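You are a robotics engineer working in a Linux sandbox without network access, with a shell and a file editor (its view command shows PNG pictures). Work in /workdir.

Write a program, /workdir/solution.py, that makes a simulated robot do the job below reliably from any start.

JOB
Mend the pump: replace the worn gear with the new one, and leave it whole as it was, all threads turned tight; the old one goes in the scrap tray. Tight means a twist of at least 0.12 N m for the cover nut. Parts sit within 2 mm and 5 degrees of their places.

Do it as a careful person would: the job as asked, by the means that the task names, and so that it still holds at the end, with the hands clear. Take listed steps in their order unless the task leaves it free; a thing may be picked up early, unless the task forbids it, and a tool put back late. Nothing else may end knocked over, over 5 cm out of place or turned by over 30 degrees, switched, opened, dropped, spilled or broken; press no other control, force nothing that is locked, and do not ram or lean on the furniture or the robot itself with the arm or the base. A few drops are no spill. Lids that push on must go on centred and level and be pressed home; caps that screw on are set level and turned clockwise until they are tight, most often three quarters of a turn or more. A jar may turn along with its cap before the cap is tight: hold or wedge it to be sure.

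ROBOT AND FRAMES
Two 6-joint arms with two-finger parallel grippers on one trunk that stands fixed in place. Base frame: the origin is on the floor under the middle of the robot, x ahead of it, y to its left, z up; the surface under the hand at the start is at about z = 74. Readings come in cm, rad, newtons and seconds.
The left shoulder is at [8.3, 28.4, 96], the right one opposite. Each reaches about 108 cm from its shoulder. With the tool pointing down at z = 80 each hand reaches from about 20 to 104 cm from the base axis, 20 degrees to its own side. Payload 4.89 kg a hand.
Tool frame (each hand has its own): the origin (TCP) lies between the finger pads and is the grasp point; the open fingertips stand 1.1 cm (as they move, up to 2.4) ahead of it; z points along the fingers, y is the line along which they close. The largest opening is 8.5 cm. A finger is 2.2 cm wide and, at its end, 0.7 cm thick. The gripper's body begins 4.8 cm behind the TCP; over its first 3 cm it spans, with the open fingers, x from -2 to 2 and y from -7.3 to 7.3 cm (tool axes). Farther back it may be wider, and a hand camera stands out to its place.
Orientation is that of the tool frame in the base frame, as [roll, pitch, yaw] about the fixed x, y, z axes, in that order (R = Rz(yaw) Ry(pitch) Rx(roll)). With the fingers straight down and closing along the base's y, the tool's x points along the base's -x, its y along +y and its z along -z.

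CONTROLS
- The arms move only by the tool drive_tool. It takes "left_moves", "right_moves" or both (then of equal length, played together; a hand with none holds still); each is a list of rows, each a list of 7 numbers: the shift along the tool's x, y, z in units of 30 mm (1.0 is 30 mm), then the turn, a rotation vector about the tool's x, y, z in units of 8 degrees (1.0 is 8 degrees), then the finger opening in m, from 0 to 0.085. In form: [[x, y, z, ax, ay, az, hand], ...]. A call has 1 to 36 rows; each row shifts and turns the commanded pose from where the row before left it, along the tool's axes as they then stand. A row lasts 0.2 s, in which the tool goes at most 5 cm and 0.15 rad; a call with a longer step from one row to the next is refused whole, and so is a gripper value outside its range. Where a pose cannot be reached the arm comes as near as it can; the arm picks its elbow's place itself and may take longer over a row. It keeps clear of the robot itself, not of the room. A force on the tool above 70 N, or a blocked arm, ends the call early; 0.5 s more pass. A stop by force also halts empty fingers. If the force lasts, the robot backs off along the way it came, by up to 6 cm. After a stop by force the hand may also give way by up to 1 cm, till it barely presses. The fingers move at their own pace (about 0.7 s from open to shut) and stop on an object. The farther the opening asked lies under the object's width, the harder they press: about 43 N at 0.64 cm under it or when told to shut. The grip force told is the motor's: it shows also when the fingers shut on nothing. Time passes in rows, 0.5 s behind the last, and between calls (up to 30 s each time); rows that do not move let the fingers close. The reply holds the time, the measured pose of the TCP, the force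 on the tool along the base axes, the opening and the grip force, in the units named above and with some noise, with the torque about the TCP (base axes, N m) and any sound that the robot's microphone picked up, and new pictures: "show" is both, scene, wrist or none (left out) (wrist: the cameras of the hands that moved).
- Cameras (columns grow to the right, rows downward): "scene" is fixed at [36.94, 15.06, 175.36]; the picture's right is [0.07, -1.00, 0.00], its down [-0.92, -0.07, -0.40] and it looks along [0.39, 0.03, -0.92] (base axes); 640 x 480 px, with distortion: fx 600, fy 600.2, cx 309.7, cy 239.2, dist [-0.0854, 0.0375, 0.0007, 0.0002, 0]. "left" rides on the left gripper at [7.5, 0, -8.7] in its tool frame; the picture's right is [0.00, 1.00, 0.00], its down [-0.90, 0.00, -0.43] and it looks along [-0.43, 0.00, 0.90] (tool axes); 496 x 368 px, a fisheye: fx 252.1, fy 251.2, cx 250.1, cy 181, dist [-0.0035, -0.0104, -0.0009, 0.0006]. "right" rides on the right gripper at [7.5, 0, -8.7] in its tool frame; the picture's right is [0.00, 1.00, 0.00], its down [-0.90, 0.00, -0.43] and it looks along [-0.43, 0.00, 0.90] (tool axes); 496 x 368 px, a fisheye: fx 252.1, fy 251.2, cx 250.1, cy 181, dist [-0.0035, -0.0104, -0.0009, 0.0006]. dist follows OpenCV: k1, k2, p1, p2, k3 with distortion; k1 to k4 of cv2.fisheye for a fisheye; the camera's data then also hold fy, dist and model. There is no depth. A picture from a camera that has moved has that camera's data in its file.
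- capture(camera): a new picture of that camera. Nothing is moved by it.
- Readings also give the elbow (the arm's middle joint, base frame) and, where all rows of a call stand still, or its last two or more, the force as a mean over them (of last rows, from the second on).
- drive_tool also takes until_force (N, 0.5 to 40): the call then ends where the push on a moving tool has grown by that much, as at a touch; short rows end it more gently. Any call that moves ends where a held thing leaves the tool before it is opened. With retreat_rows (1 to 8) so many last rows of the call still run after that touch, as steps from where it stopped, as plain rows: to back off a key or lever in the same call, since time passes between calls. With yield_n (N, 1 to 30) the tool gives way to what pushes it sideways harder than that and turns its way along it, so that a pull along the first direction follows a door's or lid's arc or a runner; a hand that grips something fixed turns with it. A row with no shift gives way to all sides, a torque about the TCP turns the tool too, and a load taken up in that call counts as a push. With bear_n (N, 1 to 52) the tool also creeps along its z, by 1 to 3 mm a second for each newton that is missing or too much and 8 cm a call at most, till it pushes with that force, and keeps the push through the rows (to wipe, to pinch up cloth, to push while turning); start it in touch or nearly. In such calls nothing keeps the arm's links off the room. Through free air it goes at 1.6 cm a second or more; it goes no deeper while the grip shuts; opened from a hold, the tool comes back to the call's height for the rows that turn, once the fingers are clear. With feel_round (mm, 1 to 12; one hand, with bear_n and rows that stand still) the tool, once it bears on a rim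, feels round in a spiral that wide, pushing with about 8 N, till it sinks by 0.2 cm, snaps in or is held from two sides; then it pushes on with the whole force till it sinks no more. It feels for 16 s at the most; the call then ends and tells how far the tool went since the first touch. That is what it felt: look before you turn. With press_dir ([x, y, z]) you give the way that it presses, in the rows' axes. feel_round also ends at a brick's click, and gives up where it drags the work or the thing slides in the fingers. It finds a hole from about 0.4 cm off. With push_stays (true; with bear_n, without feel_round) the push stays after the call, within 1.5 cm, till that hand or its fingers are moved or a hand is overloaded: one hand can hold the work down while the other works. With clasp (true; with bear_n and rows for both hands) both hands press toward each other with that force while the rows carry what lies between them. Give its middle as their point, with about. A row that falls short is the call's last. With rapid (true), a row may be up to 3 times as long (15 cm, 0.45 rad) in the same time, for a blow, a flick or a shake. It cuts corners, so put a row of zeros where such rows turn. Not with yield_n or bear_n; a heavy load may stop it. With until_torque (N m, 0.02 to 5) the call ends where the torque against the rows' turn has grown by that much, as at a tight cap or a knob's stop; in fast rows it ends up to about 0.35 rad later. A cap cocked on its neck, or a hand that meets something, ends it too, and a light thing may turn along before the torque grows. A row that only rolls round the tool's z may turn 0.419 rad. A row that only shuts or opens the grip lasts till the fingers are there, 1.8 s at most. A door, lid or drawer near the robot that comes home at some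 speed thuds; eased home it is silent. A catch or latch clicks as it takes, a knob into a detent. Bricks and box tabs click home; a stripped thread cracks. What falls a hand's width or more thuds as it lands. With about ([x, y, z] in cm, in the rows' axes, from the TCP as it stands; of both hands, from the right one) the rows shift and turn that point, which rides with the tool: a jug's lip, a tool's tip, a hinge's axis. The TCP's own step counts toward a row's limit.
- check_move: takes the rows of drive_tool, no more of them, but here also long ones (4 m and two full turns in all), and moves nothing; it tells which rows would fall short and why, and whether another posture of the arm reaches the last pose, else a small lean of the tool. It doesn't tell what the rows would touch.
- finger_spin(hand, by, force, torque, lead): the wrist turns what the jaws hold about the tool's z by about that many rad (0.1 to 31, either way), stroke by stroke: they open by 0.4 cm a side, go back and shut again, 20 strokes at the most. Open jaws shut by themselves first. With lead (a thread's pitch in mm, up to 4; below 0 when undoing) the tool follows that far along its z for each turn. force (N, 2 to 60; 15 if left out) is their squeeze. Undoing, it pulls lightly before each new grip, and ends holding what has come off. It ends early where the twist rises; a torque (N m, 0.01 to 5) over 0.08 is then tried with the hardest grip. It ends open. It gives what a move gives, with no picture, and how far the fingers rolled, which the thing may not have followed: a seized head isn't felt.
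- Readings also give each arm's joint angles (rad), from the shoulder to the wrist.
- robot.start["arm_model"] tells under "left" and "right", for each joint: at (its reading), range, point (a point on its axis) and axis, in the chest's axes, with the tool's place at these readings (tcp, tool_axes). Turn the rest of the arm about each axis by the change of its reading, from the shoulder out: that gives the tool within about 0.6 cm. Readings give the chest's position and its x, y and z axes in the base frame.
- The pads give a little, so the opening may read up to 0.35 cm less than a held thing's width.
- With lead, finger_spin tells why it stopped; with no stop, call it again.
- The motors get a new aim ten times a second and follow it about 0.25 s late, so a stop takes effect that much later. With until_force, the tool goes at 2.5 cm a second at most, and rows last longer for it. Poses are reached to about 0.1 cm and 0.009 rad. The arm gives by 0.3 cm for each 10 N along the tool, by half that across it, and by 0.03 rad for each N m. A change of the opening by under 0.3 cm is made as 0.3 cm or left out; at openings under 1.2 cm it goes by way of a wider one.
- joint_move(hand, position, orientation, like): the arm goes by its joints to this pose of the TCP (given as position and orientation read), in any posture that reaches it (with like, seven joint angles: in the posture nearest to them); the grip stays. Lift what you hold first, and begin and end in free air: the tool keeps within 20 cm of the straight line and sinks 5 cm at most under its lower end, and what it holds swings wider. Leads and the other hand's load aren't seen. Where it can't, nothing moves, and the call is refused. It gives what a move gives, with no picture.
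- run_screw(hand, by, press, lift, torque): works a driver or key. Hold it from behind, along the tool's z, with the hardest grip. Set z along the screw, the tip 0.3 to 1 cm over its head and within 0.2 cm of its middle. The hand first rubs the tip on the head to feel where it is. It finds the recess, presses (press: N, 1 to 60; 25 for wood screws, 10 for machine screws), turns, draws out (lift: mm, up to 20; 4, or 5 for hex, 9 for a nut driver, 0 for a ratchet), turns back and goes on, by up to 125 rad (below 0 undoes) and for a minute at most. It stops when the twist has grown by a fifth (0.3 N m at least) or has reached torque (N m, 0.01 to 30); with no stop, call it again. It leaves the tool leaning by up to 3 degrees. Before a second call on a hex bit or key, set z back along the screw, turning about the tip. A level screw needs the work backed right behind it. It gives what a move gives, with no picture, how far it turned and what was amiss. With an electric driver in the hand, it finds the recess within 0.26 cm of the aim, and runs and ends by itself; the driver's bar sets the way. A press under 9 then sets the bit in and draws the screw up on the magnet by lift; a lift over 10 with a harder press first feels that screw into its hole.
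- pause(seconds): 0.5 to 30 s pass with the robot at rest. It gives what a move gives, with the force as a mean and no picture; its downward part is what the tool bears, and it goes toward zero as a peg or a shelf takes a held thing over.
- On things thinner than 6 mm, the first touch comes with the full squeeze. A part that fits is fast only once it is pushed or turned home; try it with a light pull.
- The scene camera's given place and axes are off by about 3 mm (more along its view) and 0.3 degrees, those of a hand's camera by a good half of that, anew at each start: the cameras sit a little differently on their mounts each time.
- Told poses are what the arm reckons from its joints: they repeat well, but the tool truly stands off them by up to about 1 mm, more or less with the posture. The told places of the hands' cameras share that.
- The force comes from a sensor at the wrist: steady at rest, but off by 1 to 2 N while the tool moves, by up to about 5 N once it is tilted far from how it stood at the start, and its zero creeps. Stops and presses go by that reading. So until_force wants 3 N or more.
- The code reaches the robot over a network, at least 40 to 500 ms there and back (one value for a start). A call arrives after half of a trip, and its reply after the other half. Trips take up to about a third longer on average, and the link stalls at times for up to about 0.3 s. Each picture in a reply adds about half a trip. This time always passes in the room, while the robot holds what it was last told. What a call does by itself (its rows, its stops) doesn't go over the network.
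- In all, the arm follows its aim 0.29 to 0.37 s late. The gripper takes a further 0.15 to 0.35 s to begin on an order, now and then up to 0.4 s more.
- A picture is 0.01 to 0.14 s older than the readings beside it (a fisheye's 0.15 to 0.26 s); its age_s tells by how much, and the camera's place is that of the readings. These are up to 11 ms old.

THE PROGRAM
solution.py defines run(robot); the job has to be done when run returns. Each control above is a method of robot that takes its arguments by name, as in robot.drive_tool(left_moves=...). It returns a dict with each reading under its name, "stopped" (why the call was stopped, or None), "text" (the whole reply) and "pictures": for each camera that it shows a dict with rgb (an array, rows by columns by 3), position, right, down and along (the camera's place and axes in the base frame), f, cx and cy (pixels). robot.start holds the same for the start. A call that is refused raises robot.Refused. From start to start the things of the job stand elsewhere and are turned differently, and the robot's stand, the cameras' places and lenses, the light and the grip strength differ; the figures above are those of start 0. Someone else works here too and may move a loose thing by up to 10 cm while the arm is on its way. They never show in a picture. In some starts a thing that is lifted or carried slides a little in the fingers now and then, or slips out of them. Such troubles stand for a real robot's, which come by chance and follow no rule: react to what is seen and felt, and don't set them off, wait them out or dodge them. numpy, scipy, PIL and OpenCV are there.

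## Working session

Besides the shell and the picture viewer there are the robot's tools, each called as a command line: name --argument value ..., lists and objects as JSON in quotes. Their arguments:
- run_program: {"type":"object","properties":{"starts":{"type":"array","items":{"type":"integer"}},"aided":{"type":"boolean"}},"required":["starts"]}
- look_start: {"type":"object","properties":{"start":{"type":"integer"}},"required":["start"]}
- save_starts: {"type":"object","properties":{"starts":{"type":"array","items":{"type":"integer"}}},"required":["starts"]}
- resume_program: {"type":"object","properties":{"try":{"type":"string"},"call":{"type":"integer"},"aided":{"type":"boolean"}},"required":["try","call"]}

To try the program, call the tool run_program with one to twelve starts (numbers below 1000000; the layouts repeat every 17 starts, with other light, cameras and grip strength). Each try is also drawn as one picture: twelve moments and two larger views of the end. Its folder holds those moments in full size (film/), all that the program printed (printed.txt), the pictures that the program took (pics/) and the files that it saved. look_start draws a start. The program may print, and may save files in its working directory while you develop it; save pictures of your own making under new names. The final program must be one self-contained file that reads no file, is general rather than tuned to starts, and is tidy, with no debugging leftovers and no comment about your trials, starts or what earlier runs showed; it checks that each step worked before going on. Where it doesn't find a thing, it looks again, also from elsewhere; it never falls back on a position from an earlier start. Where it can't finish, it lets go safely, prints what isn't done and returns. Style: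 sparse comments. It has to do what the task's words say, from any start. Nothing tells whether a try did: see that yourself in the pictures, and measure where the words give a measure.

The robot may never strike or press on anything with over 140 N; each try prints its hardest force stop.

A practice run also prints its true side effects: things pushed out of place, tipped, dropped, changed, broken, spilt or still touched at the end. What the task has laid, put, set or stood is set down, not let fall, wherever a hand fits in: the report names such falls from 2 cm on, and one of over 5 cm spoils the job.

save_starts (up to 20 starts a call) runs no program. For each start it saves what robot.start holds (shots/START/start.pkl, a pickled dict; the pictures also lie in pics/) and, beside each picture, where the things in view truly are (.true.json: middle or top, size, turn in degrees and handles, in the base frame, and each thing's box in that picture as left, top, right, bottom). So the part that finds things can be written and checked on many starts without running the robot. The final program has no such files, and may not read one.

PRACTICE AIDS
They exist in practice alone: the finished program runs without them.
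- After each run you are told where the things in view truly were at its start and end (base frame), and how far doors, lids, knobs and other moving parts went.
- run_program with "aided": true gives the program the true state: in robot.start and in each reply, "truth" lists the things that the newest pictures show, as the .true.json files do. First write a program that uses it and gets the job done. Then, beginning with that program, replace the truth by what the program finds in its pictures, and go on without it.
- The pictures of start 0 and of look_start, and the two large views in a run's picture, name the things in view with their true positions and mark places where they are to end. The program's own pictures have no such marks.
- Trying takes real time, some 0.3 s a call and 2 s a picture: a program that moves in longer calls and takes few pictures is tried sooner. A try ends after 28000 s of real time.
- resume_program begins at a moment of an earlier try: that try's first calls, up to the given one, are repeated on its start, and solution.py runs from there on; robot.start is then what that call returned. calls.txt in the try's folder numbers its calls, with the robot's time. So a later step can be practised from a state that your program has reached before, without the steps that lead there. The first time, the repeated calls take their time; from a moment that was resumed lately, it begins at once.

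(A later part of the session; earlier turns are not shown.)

```bash
cd /workdir && wc -l src/*.py && cat src/00_head.py src/10_vision.py
```

```text
   52 src/00_head.py
  363 src/10_vision.py
  132 src/12_shapes.py
  177 src/20_arm.py
  755 src/30_job.py
 1479 total
"""Replace the worn gear of the oil pump. Lengths are in cm, angles in rad."""
import math
from collections import namedtuple
from copy import copy
from functools import partial
from itertools import product

import cv2
import numpy as np
from scipy import fft, ndimage
from scipy.spatial.transform import Rotation

DEG, TURN = math.pi / 180, 2 * math.pi
UP = np.array([0.0, 0.0, 1.0])


class Trouble(Exception):
    """A step that could not be done."""


def turn(vector):
    return Rotation.from_rotvec(vector).as_matrix()


def turn_between(a, b):
    return Rotation.from_matrix(a.T @ b).as_rotvec()


def heading(angle):
    return np.array([math.cos(angle), math.sin(angle), 0.0])


def wrap(angle, period=TURN):
    return (angle + period / 2) % period - period / 2


def pointing_down(yaw):
    """Tool axes with the fingers down and the camera looking toward yaw."""
    return turn(UP * yaw) @ np.diag([-1.0, 1.0, -1.0])


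def lean_and_yaw(axes):
    across = np.cross(-UP, axes[:, 2])
    size = np.linalg.norm(across)
    lean = across / max(size, 1e-9) * math.atan2(size, -axes[2, 2])
    level = turn(-lean) @ axes
    return lean, math.atan2(-level[1, 0], -level[0, 0])


def fingertip(opening):
    """How far the fingertips stand ahead of the TCP."""
    return float(np.interp(opening, [0, 2, 4, 6, 8.5], [2.4, 2.37, 2.2, 1.85, 1.1]))


class Pose:
    def __init__(self, place, axes=np.eye(3), score=0.0):
        self.place, self.axes, self.score = np.array(place, float), axes, score

    def at(self, points):
        return self.place + np.asarray(points, float) @ self.axes.T

    def within(self, points):
        return (points - self.place) @ self.axes

    def __matmul__(self, other):
        return Pose(self.at(other.place), self.axes @ other.axes)

    def inverse(self):
        return Pose(-self.place @ self.axes, self.axes.T)

    def nudged(self, change):
        return Pose(self.place + change[:3], turn(change[3:]) @ self.axes)

    @property
    def yaw(self):
        return math.atan2(self.axes[1, 0], self.axes[0, 0])

    @property
    def tilt(self):
        return math.acos(np.clip(self.axes[2, 2], -1, 1))


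def best_first(pose):
    return -pose.score


class View:
    """A picture and its camera; mount is the camera's error in its own axes."""

    def __init__(self, picture, mount=np.zeros(6), tool=None, width=None):
        self.tool, self.width = tool, width
        self.image = np.log(np.asarray(picture["rgb"], np.float32) + 25)
        u, _, v = np.linalg.svd(np.array([picture["right"], picture["down"], picture["along"]], float).T)
        self.told = Pose(picture["position"], u @ v)
        self.focal = np.array([picture["f"], picture.get("fy", picture["f"])])
        self.centre = np.array([picture["cx"], picture["cy"]])
        self.dist = list(picture.get("dist", [])) + [0.0] * 5
        self.fisheye = picture.get("model") == "fisheye"
        self.set_mount(mount)

    def set_mount(self, mount):
        self.camera = Pose(self.told.at(mount[:3]), self.told.axes @ turn(mount[3:]))

    def pixel(self, points):
        q, k = self.camera.within(points), self.dist
        if self.fisheye:
            r = np.maximum(np.hypot(q[..., 0], q[..., 1]), 1e-9)
            angle = np.arctan2(r, q[..., 2])
            s = np.minimum(angle, 1.4) ** 2
            flat = q[..., :2] * (angle * (1 + s * (k[0] + s * (k[1] + s * (k[2] + s * k[3])))) / r)[..., None]
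        else:
            x, y = np.moveaxis(q[..., :2] / np.maximum(q[..., 2:], 1e-3), -1, 0)
            s = x * x + y * y
            g = 1 + s * (k[0] + s * (k[1] + s * k[4]))
            flat = np.stack([x * g + 2 * k[2] * x * y + k[3] * (s + 2 * x * x),
                             y * g + 2 * k[3] * x * y + k[2] * (s + 2 * y * y)], -1)
        return flat * self.focal + self.centre

    def shows(self, points, margin=4):
        """Which points lie in the picture and are not behind the camera's own gripper."""
        pixels = self.pixel(points)
        shown = ((pixels > margin) & (pixels < np.array(self.image.shape[1::-1]) - 1 - margin)).all(-1)
        shown &= np.linalg.norm((pixels - self.centre) / self.focal, axis=-1) < 1.0
        if self.tool:
            eye = self.tool.within(self.camera.place)
            rays = self.tool.within(points) - eye
            for face in (1.3, 0.0, -1.3):
                share = (face - eye[0]) / np.minimum(rays[..., 0], -1e-6)
                gap = np.abs(eye[1] + share * rays[..., 1]) - self.width / 2
                back = fingertip(self.width) + 0.2 - eye[2] - share * rays[..., 2]
                shown &= (share > 1) | (back < 0) | (gap > 1.1 + 0.6 * back) | ((gap < -0.1) & (back < 5))
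        return shown

    def colours(self, pixels):
        return cv2.remap(self.image, pixels.astype(np.float32), None, cv2.INTER_CUBIC, borderMode=cv2.BORDER_REPLICATE)

    def plan(self, points):
        """The colours at a grid of points, and where they are in sight."""
        return self.colours(self.pixel(points)), self.shows(points)

    def tints(self, points):
        """The colours at these points, measured against that of the grey fingers."""
        fingers = self.tool.at([(1.1, side * (self.width / 2 + 0.35), fingertip(self.width) - back)
                                for side in (-1, 1) for back in np.arange(0.4, 3, 0.2)])
        seen, grey = (self.colours(self.pixel(p)[None])[0] for p in (points, fingers))
        return seen - np.median(grey, axis=0)


def level_grid(centre, count, cell):
    steps = (np.arange(count) - count // 2) * cell
    return centre + np.stack(np.meshgrid(steps, steps, [0.0], indexing="ij"), -1)[:, :, 0]


def circle(radius, x=0.0, y=0.0, corners=48):
    angles = np.arange(corners) * 2 * math.pi / corners
    return np.stack([x + radius * np.cos(angles), y + radius * np.sin(angles)], -1)


def hull(*outlines):
    points = np.concatenate(outlines)
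    return points[cv2.convexHull(points.astype(np.float32), returnPoints=False)[:, 0]]


def rectangle(half_x, half_y):
    return np.array([[1, 1], [-1, 1], [-1, -1], [1, -1]]) * [half_x, half_y]


def along_outline(outline, spacing):
    """Evenly spread points of a closed outline, and its direction at each."""
    sides = np.roll(outline, -1, 0) - outline
    lengths = np.linalg.norm(sides, axis=1)
    ends = np.cumsum(lengths)
    count = max(8, round(ends[-1] / spacing))
    way = (np.arange(count) + 0.5) * ends[-1] / count
    side = np.searchsorted(ends, way)
    directions = sides[side] / lengths[side, None]
    return outline[side] + directions * (way - ends[side] + lengths[side])[:, None], directions


class Shape:
    """A solid of upright prisms (outline, bottom, top, marks); later ones replace earlier ones.

    The marks name the edges that show in pictures (top, bottom, sides) and whether it is a hole.
    The tones mix a picture's colours so that the shape stands out.
    """
    CELL = 0.04

    def __init__(self, prisms, spacing=0.2, tones=np.eye(3)):
        self.prisms, self.spacing, self.tones = prisms, spacing, np.float32(tones)
        self.half = int(max(np.abs(prism[0]).max() for prism in prisms) / self.CELL) + 4
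        self.top = np.full((2 * self.half + 1,) * 2, -99, np.float32)
        self.bottom = -self.top
        rims = []
        for outline, bottom, top, marks in prisms:
            corners = [np.round((outline[:, ::-1] / self.CELL + self.half) * 16).astype(np.int32)]
            cv2.fillPoly(self.top, corners, bottom if "hole" in marks else top, shift=4)
            cv2.fillPoly(self.bottom, corners, bottom, shift=4)
            points, directions = along_outline(outline, spacing)
            for z in [top] * ("top" in marks) + [bottom] * ("bottom" in marks):
                rims.append(np.c_[points, np.full(len(points), z), directions, np.zeros(len(points))])
        self.top = cv2.erode(self.top, np.ones((3, 3), np.uint8)) - 0.05
        self.bottom = cv2.dilate(self.bottom, np.ones((3, 3), np.uint8)) + 0.05
        self.rims = np.concatenate(rims)
        self.corners = np.array([[*point, z] for prism in prisms for point in prism[0] for z in prism[1:3]])
        self.radius = np.linalg.norm(self.corners, axis=1).max()
        self.steps = np.cumsum(np.linspace(0.1, self.radius / 6, 20))

    def contains(self, points):
        i, j = (np.clip(np.rint(points[..., k] / self.CELL).astype(int) + self.half, 0, 2 * self.half) for k in (0, 1))
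        return (points[..., 2] < self.top[i, j]) & (points[..., 2] > self.bottom[i, j])

    def resting(self, place, axes):
        """The pose with these axes in which the shape stands on the level of place, above it."""
        return Pose(place - UP * (self.corners @ axes[2]).min(), axes)

    def edges(self, eye):
        """Points and directions of the edges that show from the eye, in the shape's own frame."""
        found = [self.rims]
        for outline, bottom, top, marks in self.prisms:
            if "sides" in marks:
                sides, rays = np.roll(outline, -1, 0) - outline, eye[:2] - outline
                facing = sides[:, 0] * rays[:, 1] - sides[:, 1] * rays[:, 0] > 0
                corners = outline[facing != np.roll(facing, 1)]
                heights = np.arange(bottom + self.spacing / 2, top, self.spacing)
                lines = np.zeros((len(corners), len(heights), 6))
                lines[..., :2], lines[..., 2], lines[..., 5] = corners[:, None], heights, 1
                found.append(lines.reshape(-1, 6))
        found = np.concatenate(found)
        rays = eye - found[:, :3]
        rays /= np.linalg.norm(rays, axis=1, keepdims=True)
        hidden = self.contains(found[:, None, :3] + rays[:, None] * self.steps[:, None]).any(1)
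        end_on = np.abs((rays * found[:, 3:]).sum(1)) > 0.93
        found = found[~hidden & ~end_on]
        return found[:, :3], found[:, 3:]


def gradients(image, sigma):
    """Gradient direction as a doubled angle, and its squared strength, summed over the colours."""
    smooth = cv2.GaussianBlur(image, (0, 0), sigma)
    slope = (cv2.Sobel(smooth, -1, 0, 1) + 1j * cv2.Sobel(smooth, -1, 1, 0)) / 8
    return (slope ** 2).mean(-1), (np.abs(slope) ** 2).mean(-1)


def scan(views, shape, guesses, reach, cell):
    """Slide each guessed pose up to reach along x and y. Returns the best pose of each, best first."""
    centre = np.mean([guess.place for guess in guesses], axis=0)
    span = int(reach / cell)
    count = fft.next_fast_len(2 * int(span + 1.25 * shape.radius / cell) + 1)
    spectra = []
    for view in views:
        image, shown = view.plan(level_grid(centre, count, cell))
        direction, strength = gradients(image @ shape.tones, 0.7)
        field = direction / (strength + 3 * np.median(strength) + 0.012 ** 2) * shown
        spectra.append(fft.fft2(ndimage.gaussian_filter(field, 0.6).astype(np.complex64)))
    shifts = np.arange(-span, span + 1)
    results = []
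    for guess in guesses:
        total = 0
        for view, spectrum in zip(views, spectra):
            eye = view.camera.place
            points, directions = shape.edges(guess.within(eye))
            rays, directions = guess.at(points) - eye, directions @ guess.axes.T
            cast = eye + rays * ((centre[2] - eye[2]) / rays[:, 2:]) - centre
            along = directions - rays * (directions[:, 2:] / rays[:, 2:])
            along = along[:, 0] + 1j * along[:, 1]
            weights = -along ** 2 / np.maximum(np.abs(along) ** 2, 0.6)
            template = np.zeros((count, count), np.complex64)
            np.add.at(template, tuple((np.rint(cast[:, :2] / cell).astype(int).T + count // 2) % count), weights)
            total = total + spectrum * fft.fft2(template).conj() / np.float32(np.abs(weights).sum() + 1e-6)
        scores = fft.ifft2(total).real[np.ix_(shifts, shifts)] / len(views)
        i, j = np.unravel_index(scores.argmax(), scores.shape)
        results.append(Pose(guess.place + [shifts[i] * cell, shifts[j] * cell, 0], guess.axes, float(scores[i, j])))
    return sorted(results, key=best_first)


def match_edges(view, shape, pose, reach):
    """For each edge point: the picture's nearest strong edge across it, within reach pixels."""
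    points, directions = shape.edges(pose.within(view.camera.place))
    pixels = view.pixel(pose.at(points))
    along = view.pixel(pose.at(points + 0.01 * directions)) - pixels
    keep = view.shows(pose.at(points), reach + 2)
    points, pixels, along = points[keep], pixels[keep], along[keep]
    if not len(points):
        return points, pixels, pixels, np.zeros(0)
    along /= np.linalg.norm(along, axis=1, keepdims=True)
    normals = along[:, ::-1] * [1, -1]
    offsets = np.arange(-reach - 1, reach + 1.01, 0.25)
    strips = [view.colours((pixels + along * k)[:, None] + normals[:, None] * offsets[:, None]) for k in (-1, 0, 1)]
    slope = np.sqrt((ndimage.gaussian_filter1d(sum(strips) / 3, 2.0, axis=1, order=1) ** 2).mean(-1)) * 4
    before, here, after = slope[:, 3:-5], slope[:, 4:-4], slope[:, 5:-3]
    peaks = (here > before) & (here >= after)
    merit = peaks * here / (here + 0.06) * np.exp(-0.5 * (offsets[4:-4] / (0.7 * reach)) ** 2)
    best = np.arange(len(points)), merit.argmax(1)
    a, b, c = before[best], here[best], after[best]
    shift = offsets[4:-4][best[1]] + 0.125 * (c - a) / np.maximum(2 * b - a - c, 1e-6) * peaks[best]
    return points, pixels + normals * shift[:, None], normals, peaks[best] * b ** 2 / (b ** 2 + 0.03 ** 2)


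def fit(views, shape, pose, doubt, mount_doubt=None, reaches=(5, 4, 3, 2, 2, 2)):
    """Move a pose onto the pictures' edges, and score it.

    doubt holds how far each of the three shifts and turns may be off. With mount_doubt the error
    of the camera's mount is fitted as well, and left in the views. Returns the pose and that error.
    """
    spread = np.r_[doubt, np.zeros(6) if mount_doubt is None else mount_doubt]
    free = np.flatnonzero(spread)
    state = np.zeros(12)

    def misses(state):
        moved = pose.nudged(state[:6])
        if mount_doubt is not None:
            for view in views:
                view.set_mount(state[6:])
        return np.concatenate([((view.pixel(moved.at(points)) - pixels) * normals).sum(1)
                               for view, (points, pixels, normals, _) in zip(views, matches)])

    for reach in reaches:
        matches = [match_edges(view, shape, pose.nudged(state[:6]), reach) for view in views]
        trust = np.concatenate([match[3] for match in matches])
        if len(trust) < 12:
            return Pose(pose.place, pose.axes), state[6:]
        miss = misses(state)
        slopes = np.stack([(misses(state + 1e-4 * np.eye(12)[k]) - miss) / 1e-4 for k in free], 1)
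        change = np.zeros(len(free))
        for _ in range(4):
            weights = 0.2 * trust / (1 + ((miss + slopes @ change) / (0.35 * reach)) ** 2) ** 2
            change = -np.linalg.solve((slopes.T * weights) @ slopes + np.diag(spread[free] ** -2),
                                      slopes.T @ (weights * miss) + state[free] / spread[free] ** 2)
        state[free] += change
        misses(state)
    result = pose.nudged(state[:6])
    result.score = scan(views, shape, [result], 0, 0.08)[0].score
    return result, state[6:]


def sweep(views, shape, attitudes, centre, reach, cell):
    """Scan a wide area tile by tile. Returns the best pose of each tile, best first."""
    steps = np.arange(-math.ceil(reach / 20 - 0.5), math.ceil(reach / 20 + 0.5)) * 20.0
    best = [scan(views, shape, [Pose(centre + [x, y, 0], axes) for axes in attitudes], 10.5, cell)[0]
            for x in steps for y in steps]
    return sorted(best, key=best_first)


def clumps(views, centre, reach, radius, tones):
    """Places where edges of all directions crowd within the radius and few lie around. Best first."""
    cell = radius / 13
    grid = level_grid(centre, int(2 * reach / cell), cell)
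    distance = np.hypot(*np.mgrid[-29:30, -29:30]) / 13
    disc, ring = distance < 1, (distance > 1.6) & (distance < 2.2)
    mean = lambda image, over: cv2.filter2D(image.astype(np.float32), -1, over / over.sum())
    total, witnesses = 0, 0.5
    for view in views:
        image, shown = view.plan(grid)
        direction, strength = gradients(image @ tones, 0.8)
        scale = shown / (strength + 3 * np.median(strength) + 0.02 ** 2)
        straight = np.hypot(mean(direction.real * scale, disc), mean(direction.imag * scale, disc))
        shown = mean(shown, disc) > 0.99
        total += shown * (mean(strength * scale, disc) - straight - 0.7 * mean(strength * scale, ring))
        witnesses += shown
    score = total / witnesses
    peaks = (score == ndimage.maximum_filter(score, 31)) & (score > 0.08)
    return sorted((Pose(place, score=s) for place, s in zip(grid[peaks], score[peaks])), key=best_first)


def changes(before, after, centre):
    """Where two pictures of the fixed camera differ, as poses scored by the area."""
    grid = level_grid(centre, 400, 0.3)
    (old, shown), (new, _) = before.plan(grid), after.plan(grid)
    change = cv2.GaussianBlur(new - old, (0, 0), 1.2)
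    changed = shown & (np.abs(change - np.median(change[shown], axis=0)).max(-1) > 0.1)
    patches, count = ndimage.label(ndimage.binary_closing(changed, iterations=2))
    return [Pose(points.mean(0), score=len(points) * 0.3 ** 2) for k in range(count) for points in [grid[patches == k + 1]]]


class TableMap:
    """A grid on the table, and for each of its points how far the nearest thing or edge is."""
    CELL = 0.25

    def __init__(self, view, centre):
        self.grid = level_grid(centre, 280, self.CELL)
        image, shown = view.plan(self.grid)
        _, strength = gradients(image, 1.2)
        faint = strength > max(0.014 ** 2, 10 * np.median(strength[shown]))
        edges = ndimage.binary_propagation(faint & (strength > 0.03 ** 2), mask=faint)
        room = ndimage.distance_transform_edt(np.pad(shown & ~edges, 1))[1:-1, 1:-1] * self.CELL
        patches, _ = ndimage.label(room > 1.2)
        self.room = room * (patches == np.argmax(np.bincount(patches.ravel(), (patches > 0).ravel())))

    def room_at(self, points):
        cells = np.rint((points - self.grid[0, 0])[..., :2] / self.CELL).astype(int)
        return self.room[tuple(np.clip(cells, 0, len(self.grid) - 1).T)]

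    def emptied(self, spot, radius):
        """The map once what lay within the radius of the spot has been taken up."""
        emptied = copy(self)
        emptied.room = np.where(np.linalg.norm(self.grid - spot, axis=-1) < radius, radius, self.room)
        return emptied


def redness(view, grid):
    image, shown = view.plan(grid)
    red, green, blue = np.moveaxis(cv2.GaussianBlur(image, (0, 0), 1), -1, 0)
    return shown & (red - np.maximum(green, 2 * green - blue) > 0.2), shown


def red_tray(view, centre):
    """The outline of a red thing of the scrap tray's size at the level of centre, or None."""
    grid = level_grid(centre, 400, 0.3)
    patches, count = ndimage.label(ndimage.binary_closing(redness(view, grid)[0], iterations=2))
    for label in range(1, count + 1):
        points = grid[patches == label][:, :2].astype(np.float32)
        box = cv2.minAreaRect(points)
        if 11 < min(box[1]) < 18 and 14 < max(box[1]) < 21 and len(points) * 0.3 ** 2 > 130:
            return cv2.boxPoints(box)
    return None
```

```bash
cd /workdir && cat src/12_shapes.py
```

```text
# The pump's frame: origin in the middle of the housing's top, x toward the drive gear.
STUD, SHAFT, PLATE, HOUSING, DRIVE_TOP = 6.4, 1.8, 1.2, 6.2, 4.0
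PITCH, THREAD, TIGHT, TRAY_FLOOR = 0.15, 0.9, 0.12, 0.4
THREAD_ANGLE = TURN * THREAD / PITCH
YELLOW, RUST, STEEL = (0, 1, -1), (0.22, 0.13), (0.02, 0.03)
RING = np.c_[circle(0.68), np.zeros(48)]
COVER_OUTLINE = hull(circle(2.85, SHAFT), circle(2.85, -SHAFT), circle(1.3, STUD), circle(1.3, -STUD))
BOSS_OUTLINE = hull(circle(1.33, SHAFT), circle(1.33, -SHAFT))
NUT_OUTLINE = circle(0.99, corners=6)[:, ::-1]
TOOTH = [(1.32, -14), (1.6, -11.2), (1.85, -7.6), (2.15, -2.5), (2.15, 2.5), (1.85, 7.6), (1.6, 11.2), (1.32, 14)]
GEAR_OUTLINE = np.array([r * heading((36 * k + angle) * DEG)[:2] for k in range(10) for r, angle in TOOTH])
SHAFT_PRISMS = [(circle(0.7, SHAFT), -5, 3.9, ""), (circle(0.6, SHAFT), -5, DRIVE_TOP, "top"), (circle(0.73, -SHAFT), -5, 2, "top")]
BASE_PRISMS = ([(rectangle(10.5, 6.2), -HOUSING, PLATE - HOUSING, "top"), (rectangle(3.85, 4.35), -HOUSING, -4.2, "")]
               + [(circle(0.65, x * a, y * b), -HOUSING, top, "") for x, y, top in ((3, 3.6, -3.7), (9.2, 4.9, -4.6))
                  for a, b in product((-1, 1), repeat=2)] + [(rectangle(1.3, 5.1), -HOUSING, -0.8, "")])

SHAFTS = Shape(SHAFT_PRISMS, 0.15)
CLOSED_PUMP = Shape(BASE_PRISMS + [(COVER_OUTLINE, -5, 1, "top"), (BOSS_OUTLINE, -5, 1.95, "top")] + SHAFT_PRISMS
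                    + [(circle(0.51, x), -5, 2, "top") for x in (-STUD, STUD)], 0.3)
OPEN_PUMP = Shape(BASE_PRISMS + [(COVER_OUTLINE, -5, 0, "top"), (circle(2.2, -SHAFT), -3, 0, "hole")]
                  + SHAFT_PRISMS[:2] + [(circle(0.42, x), -5, 2, "top") for x in (-STUD, STUD)], 0.3)
GEAR_FACE = Shape([(GEAR_OUTLINE, -1.5, 1.48, "top"), (circle(0.7), -1.5, 5.5, "")])
# The shaft's edges count threefold: they tell a gear from other ribbed or square things.
GEAR = Shape([(GEAR_OUTLINE, -1.48, 1.48, "top bottom sides")]
             + 3 * [(circle(0.68), -2.6, 3.5, "sides"), (circle(0.61), -2.7, 3.58, "top bottom")])
NUT = Shape([(NUT_OUTLINE, -0.5, 0.5, "top bottom sides"), (circle(0.51), -0.5, 0.5, "top bottom hole")], 0.1,
            np.outer(YELLOW, [1, 1, 0]))
COVER_FACE = Shape([(BOSS_OUTLINE, 1, 1.95, "top")], 0.15)
COVER = Shape([(COVER_OUTLINE, 0, 1, "top bottom"), (BOSS_OUTLINE, 0, 1.95, "top")]
              + [(circle(0.75, x), 0, 1.95, "top bottom hole") for x in (-SHAFT, SHAFT)]
              + [(circle(0.57, x), 0, 1, "top bottom hole") for x in (-STUD, STUD)], 0.25)


def attitudes(yaws, tilts=(0,), spins=(0,)):
    return [turn(UP * yaw * DEG) @ turn([0, tilt * DEG, 0]) @ turn(UP * spin * DEG)
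            for tilt in tilts for yaw in yaws for spin in spins]


def hand_points(width, opening):
    """Points that the gripper takes up between these two openings, in the tool frame."""
    fingers = [(x * (1.1 if back < 3.8 else 1.9), side * y, fingertip(width) - back)
               for back in np.arange(0, 12, 0.75) for x in (-1, -0.5, 0, 0.5, 1) for side in (-1, 1)
               for y in np.linspace(width / 2 + 0.2, min(opening / 2 + 0.8 + 0.45 * back, 7.3), 4)]
    return np.array(fingers + [(x, y, z) for x in (9.7, 6.7, -5.6) for y in (-2, 0, 2) for z in (-8.6, -12.3)])


class Grip:
    """A way to hold a part, with the tool poses for it in the part's frame.

    The pads close across the part's axis at the given height, where it has the given width, and
    the fingertips go beyond that point, but not under the floor. Angles are in degrees.
    """

    def __init__(self, height, beyond, width, opening, closings, most_pitch, cost=0.0, floor=-99):
        self.height, self.beyond, self.width, self.opening = height, beyond, width, opening
        self.snug, self.ample = hand_points(width, opening + 0.3), hand_points(width, opening + 2.5)
        self.tools = []
        for closing, pitch, shift in product(closings, range(-most_pitch, most_pitch + 1, 5), (0, -0.6, 0.6)):
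            axes = pointing_down((closing - 90) * DEG) @ turn([0, pitch * DEG, 0])
            tip = UP * height + axes @ [shift, 0, beyond]
            lift = max(floor - tip[2] + 1.1 * abs(axes[2, 0]), 0)
            place = tip + UP * lift - axes[:, 2] * fingertip(width)
            self.tools.append(Pose(place, axes, -cost - 1.3 * lift - 0.4 * abs(shift)))


# A sort of part: its whole shape and what shows of it in its seat, the ways it rests on a level
# and askew, the tilts by which it can be stood up, its size in a picture, the least score that
# counts as seeing it, the bare table that it is given when laid down, and its grips, plainest first.
Sort = namedtuple("Sort", "shape face attitudes askew tilts radius area sure room grips")
NUTS = Sort(NUT, None, attitudes(range(0, 60, 6)) + attitudes(range(0, 180, 15), [90]),
            attitudes(range(0, 360, 30), [25, 50, 70], [0, 30]), (0, 43), 1.0, 3.5, 0.28, 4.5,
            [Grip(0, 0.32, 1.7, 2.8, range(0, 360, 60), 30, floor=-0.33),
             Grip(0, 0.32, 1.8, 2.8, range(0, 360, 15), 100, 0.4)])
GEARS = Sort(GEAR, GEAR_FACE, attitudes(range(0, 36, 6), [0, 180]) + attitudes(range(0, 360, 10), [43, 90, 123], [18]),
             attitudes(range(0, 360, 15), [15, 30, 45, 60, 75, 90, 105, 122, 140, 160], [0, 12, 24]),
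             (0, 43, 90, 123), 2.1, 20, 0.26, 6.0,
             [Grip(2.55, 0.7, 1.4, 3.0, range(0, 360, 18), 95, floor=1.84),
              Grip(0, 1.3, 4.2, 5.6, range(0, 360, 18), 175, 0.4), Grip(0, 0.3, 4.2, 5.6, range(0, 360, 18), 175, 0.8)])
COVERS = Sort(COVER, COVER_FACE, attitudes(range(0, 180, 3), [0, 180]),
              [turn(heading(way * DEG) * angle * DEG) @ flat for flat in attitudes(range(0, 180, 8), [0, 180])
               for angle in (15, 32) for way in range(0, 360, 45)], (0, 75), 7.7, 70, 0.4, 9.5,
              [Grip(1.5, 0.35, 2.68, 4.2, (90, 270), 40, floor=1.14), Grip(0.5, 0.3, 5.7, 7.0, (90, 270), 175, 0.6)])


def has_hue(hue, view, pose):
    """Whether red less green and green less blue are about these at the pose."""
    return np.linalg.norm(hue + np.diff(np.median(view.tints(pose.at(RING)), axis=0))) < 0.12


def brassy(view, pose):
    """Whether the picture is yellow at the pose and not around it."""
    inner, outer = (view.tints(points) @ YELLOW for points in (pose.at(RING), pose.place + 2.5 * RING))
    return np.percentile(inner, 30) - np.percentile(outer, 75) > 0.12


class Part:
    def __init__(self, name, sort, home, fitted=True, coloured=lambda view, pose: True):
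        self.name, self.sort, self.home, self.fitted, self.coloured = name, sort, Pose(home), fitted, coloured
        self.seat, self.undone = self.home, 0.0
        self.pose, self.fell, self.failed_grips, self.misses = None, False, [], 0

    @property
    def upright(self):
        return self.pose.tilt < 33 * DEG

    def guesses(self, views, place, level, cell, askew=False, reach=2.5):
        shape, place = self.sort.shape, np.append(place[:2], level)
        return scan(views, shape, [shape.resting(place, axes) for axes in (self.sort.askew if askew else self.sort.attitudes)], reach, cell)

    def shows_colour(self, views, pose):
        return any(self.coloured(view, pose) for view in views if view.tool and view.shows(pose.place))

    def recognise(self, views, place, levels, unlikeliness):
        """This part's pose within a few cm of place, on one of the levels (height, askew), or None."""
        shape, cell, found = self.sort.shape, 0.08 if self.sort.radius < 3 else 0.12, []
        for level, askew in levels:
            guesses = self.guesses(views, place, level, cell * (1.5 if askew else 1), askew, 3.5 if askew else 5)
            for guess in [guess for guess in guesses if unlikeliness(guess, askew) < 1][:8 if askew else 4]:
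                resting = guess if askew else fit(views, shape, guess, [1, 1, 0.15, 0, 0, 0.2], reaches=(3, 2, 2))[0]
                free = fit(views, shape, resting, [1, 1, 0.5, 0.15, 0.15, 0.2], reaches=(6, 4, 4, 3, 3, 2, 2)[0 if askew else 3:])[0]
                tilted = free.score > resting.score + 0.06 and abs(free.tilt - resting.tilt) * self.sort.radius > 0.3
                pose = free if askew or tilted else resting
                pose.score -= unlikeliness(pose)
                if self.shows_colour(views, pose):
                    found.append(pose)
            found.sort(key=best_first)
            if found and found[0].score > 1.5 * self.sort.sure:
                break
        DEBUG('recognise', self.name, [(round(pose.score, 2), pose.place.round(2), round(pose.tilt / DEG), round(pose.yaw / DEG, 1)) for pose in found[:1]])
        return found[0] if found and found[0].score > self.sort.sure else None
```

```bash
cd /workdir && cat src/20_arm.py
```

```text
class Arm:
    ROLL_LIMIT = 166 * DEG

    def __init__(self, robot, name):
        self.robot, self.name = robot, name
        self.mount, self.pump = np.zeros(6), None
        self.idle_force, self.idle_twist = np.zeros(3), 0.0
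        self.read(robot.start)
        self.aim, self.aim_axes = self.place.copy(), self.axes.copy()
        self.opening = min(self.width, 8.5)
        model = robot.start["arm_model"][name]
        point = np.array(model["point"]) + robot.start["chest position"]
        side, last = np.array(model["axis"][1]), np.array(model["axis"][6])
        wrist = point[6] + last * ((point[5] - point[6]) @ last)
        links = np.diff([point[1], point[3], point[4], wrist], axis=0)
        upper, fore, self.wrist_length = np.linalg.norm(np.cross(links, side), axis=1)
        self.base, self.span = point[0], upper + fore
        self.offset = (wrist - self.base) @ side
        self.hand_length = np.linalg.norm(wrist - model["tcp"] - robot.start["chest position"])

    def read(self, reply):
        get = lambda key: reply[f"{self.name}_{key}"]
        self.place = np.array(get("position"), float)
        self.axes = Rotation.from_euler("xyz", get("orientation")).as_matrix()
        self.force = np.array(get("contact_force")) - self.idle_force
        self.twist = get("wrist_torque")[2] - self.idle_twist
        self.width = get("width")

    def zero(self):
        """Count force and twist from their present readings."""
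        self.idle_force, self.idle_twist = self.idle_force + self.force, self.idle_twist + self.twist
        self.force, self.twist = np.zeros(3), 0.0

    @property
    def tool(self):
        return Pose(self.place, self.axes)

    def look(self):
        picture = self.robot.capture(camera=self.name)["pictures"][self.name]
        return View(picture, self.mount, self.tool, self.width)

    def look_down(self, place, yaw, height):
        """A picture with the open hand over place, or as near to that as it reaches."""
        place, axes = np.append(place[:2], height), pointing_down(yaw)
        inward = np.append((self.base - place)[:2], 0)
        inward /= np.linalg.norm(inward)
        while self.slack(place, axes) < 0.6:
            place = place + 0.5 * inward
        while self.posture(place, axes)[0] < 24:
            place = place - 0.5 * inward
        self.travel(place, axes, height, 8.5)
        return self.look()

    def posture(self, place, axes):
        """First wrist joint (outward from the shoulder, above it), and the last joint's roll."""
        wrist = place - self.hand_length * axes[:, 2] - self.base
        far = max(math.hypot(wrist[0], wrist[1]), abs(self.offset))
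        bearing = math.atan2(wrist[1], wrist[0]) - math.asin(self.offset / far)
        link = np.cross(axes[:, 2], heading(bearing + math.pi / 2))
        link /= np.linalg.norm(link)
        joint = wrist - self.wrist_length * link
        roll = math.atan2(link @ axes[:, 1], -link @ axes[:, 0])
        return joint @ heading(bearing), joint[2], roll

    def slack(self, place, axes=None):
        """How much of the arm's reach is left over at this pose."""
        out, up, _ = self.posture(place, pointing_down(0) if axes is None else axes)
        return self.span - math.hypot(out, up)

    def roll(self, place, axes):
        return self.posture(place, axes)[2]

    def reaches(self, place, axes, spare=0.4):
        out, up, roll = self.posture(place, axes)
        return out > 18 and math.hypot(out, up) < self.span - spare and abs(roll) < self.ROLL_LIMIT

    def across(self, tool):
        """How far the wrist is over on the other arm's side."""
        return max(-np.sign(self.base[1]) * (tool.place[1] - self.hand_length * tool.axes[1, 2]), 0)

    def ceiling(self, place, axes):
        out, up, _ = self.posture(place, axes)
        return place[2] - up + math.sqrt(max((self.span - 0.3) ** 2 - out ** 2, 0))

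    def ahead(self, place):
        """The yaw at which the last joint is in the middle of its range."""
        return self.roll(place, pointing_down(0))

    def follow(self, poses, free=True, **options):
        """Drive through (place, axes, opening), one row each. Returns why it stopped, or None."""
        for first in range(0, len(poses), 36):
            batch = poses[first:first + 36]
            track = [(self.aim, self.aim_axes)] + [pose[:2] for pose in batch]
            rows = [[*(a.T @ (q - p) / 3), *(turn_between(a, b) / (8 * DEG)), opening / 100]
                    for (p, a), (q, b, opening) in zip(track, batch)]
            reply = self.robot.drive_tool(**{f"{self.name}_moves": np.round(rows, 7).tolist()}, **options)
            self.read(reply)
            self.opening = batch[-1][2]
            self.aim, self.aim_axes = track[-1]
            miss, skew = self.place - self.aim, turn_between(self.aim_axes, self.axes)
            if reply["stopped"] or (free and (np.linalg.norm(miss) > 0.3 or np.linalg.norm(skew) > 0.03)):
                self.aim, self.aim_axes = self.place.copy(), self.axes.copy()
            elif free:
                self.aim, self.aim_axes = self.aim + miss / 2, self.aim_axes @ turn(skew / 2)
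            if reply["stopped"]:
                return reply["stopped"]
        return None

    def line(self, place, axes=None, opening=None, step=4.0, start=None):
        p, a = (self.aim, self.aim_axes) if start is None else start[:2]
        spin = np.zeros(3) if axes is None else turn_between(a, axes)
        count = max(1, math.ceil(np.linalg.norm(place - p) / step), math.ceil(np.linalg.norm(spin) / 0.14))
        opening = self.opening if opening is None else opening
        return [(p + (place - p) * k / count, a @ turn(spin * k / count), opening) for k in range(1, count + 1)]

    def rolling(self, angle, opening=None, step=0.41, start=None):
        """Poses that turn the tool about its own axis; from above, positive is clockwise."""
        p, a = (self.aim, self.aim_axes) if start is None else start[:2]
        count = math.ceil(abs(angle) / step)
        opening = self.opening if opening is None else opening
        return [(p, a @ turn(UP * angle * k / count), opening) for k in range(1, count + 1)]

    def move(self, place, axes=None, opening=None, step=4.0, **options):
        return self.follow(self.line(place, axes, opening, step), **options)

    def grip(self, opening):
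        self.follow(self.line(self.aim, opening=opening), free=opening > self.opening)

    def settle(self, place, axes):
        """Come down on a pose in short steps, each of which trims the aim."""
        for above in (0.35, 0.0):
            self.move(place + UP * above, axes)

    def touch(self, depth, force=4.0, step=0.12):
        """Go straight down until something is met. True if it was."""
        place, axes = self.aim, self.aim_axes
        stopped = self.move(place - UP * depth, step=step, free=False, until_force=force)
        if stopped and "measured" not in stopped:
            self.aim, self.aim_axes = np.append(place[:2], self.place[2]), axes
        return bool(stopped)

    def travel(self, place, axes, height, opening=None):
        """Rise to the height as far as the reach allows, cross over, and come down."""
        opening = self.opening if opening is None else opening
        (lean0, yaw0), (lean1, yaw1) = lean_and_yaw(self.aim_axes), lean_and_yaw(axes)
        start = self.aim
        rough = self.roll(start, self.aim_axes) - self.roll(place, axes) + self.ahead(place) - self.ahead(start)
        swing = rough + wrap(yaw1 - yaw0 - rough)
        count = max(1, math.ceil(np.linalg.norm((place - start)[:2]) / 3.5), math.ceil(np.linalg.norm(lean1 - lean0) / 0.09))
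        gradual = np.clip(swing, -0.09 * count, 0.09 * count)
        # The rest of the swing is made at the end that is nearer to the robot.
        near = min(start, place, key=lambda p: p[0])
        early = swing - gradual if near is start else 0.0
        height, level = max(height, place[2]), max(height, start[2])
        poses = [(start, self.aim_axes, self.opening)]

        def go(share, yaw, z, opening):
            a = turn(lean0 + (lean1 - lean0) * share) @ pointing_down(yaw)
            p = start + (place - start) * share
            p[2] = max(min(z, self.ceiling(p, a)), min(start[2], place[2]))
            poses.extend(self.line(p, a, opening, start=poses[-1]))

        if level > start[2] + 0.1:
            go(0, yaw0, level, self.opening)
            poses.append(poses[-1])
        poses.extend(self.rolling(-early, poses[-1][2], start=poses[-1]))
        for k in range(1, count + 1):
            go(k / count, yaw0 + early + gradual * k / count, level + (height - level) * k / count, opening)
        poses.extend(self.rolling(early + gradual - swing, opening, start=poses[-1]))
        if poses[-1][0][2] > place[2] + 0.1:
            poses.append(poses[-1])
            poses.extend(self.line(place, axes, opening, start=poses[-1]))
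        stopped = self.follow(poses[1:])
        if stopped or np.linalg.norm(self.place - place) > 1.5:
            raise Trouble(f"the {self.name} hand did not get to its place ({stopped or 'out of reach'})")
```

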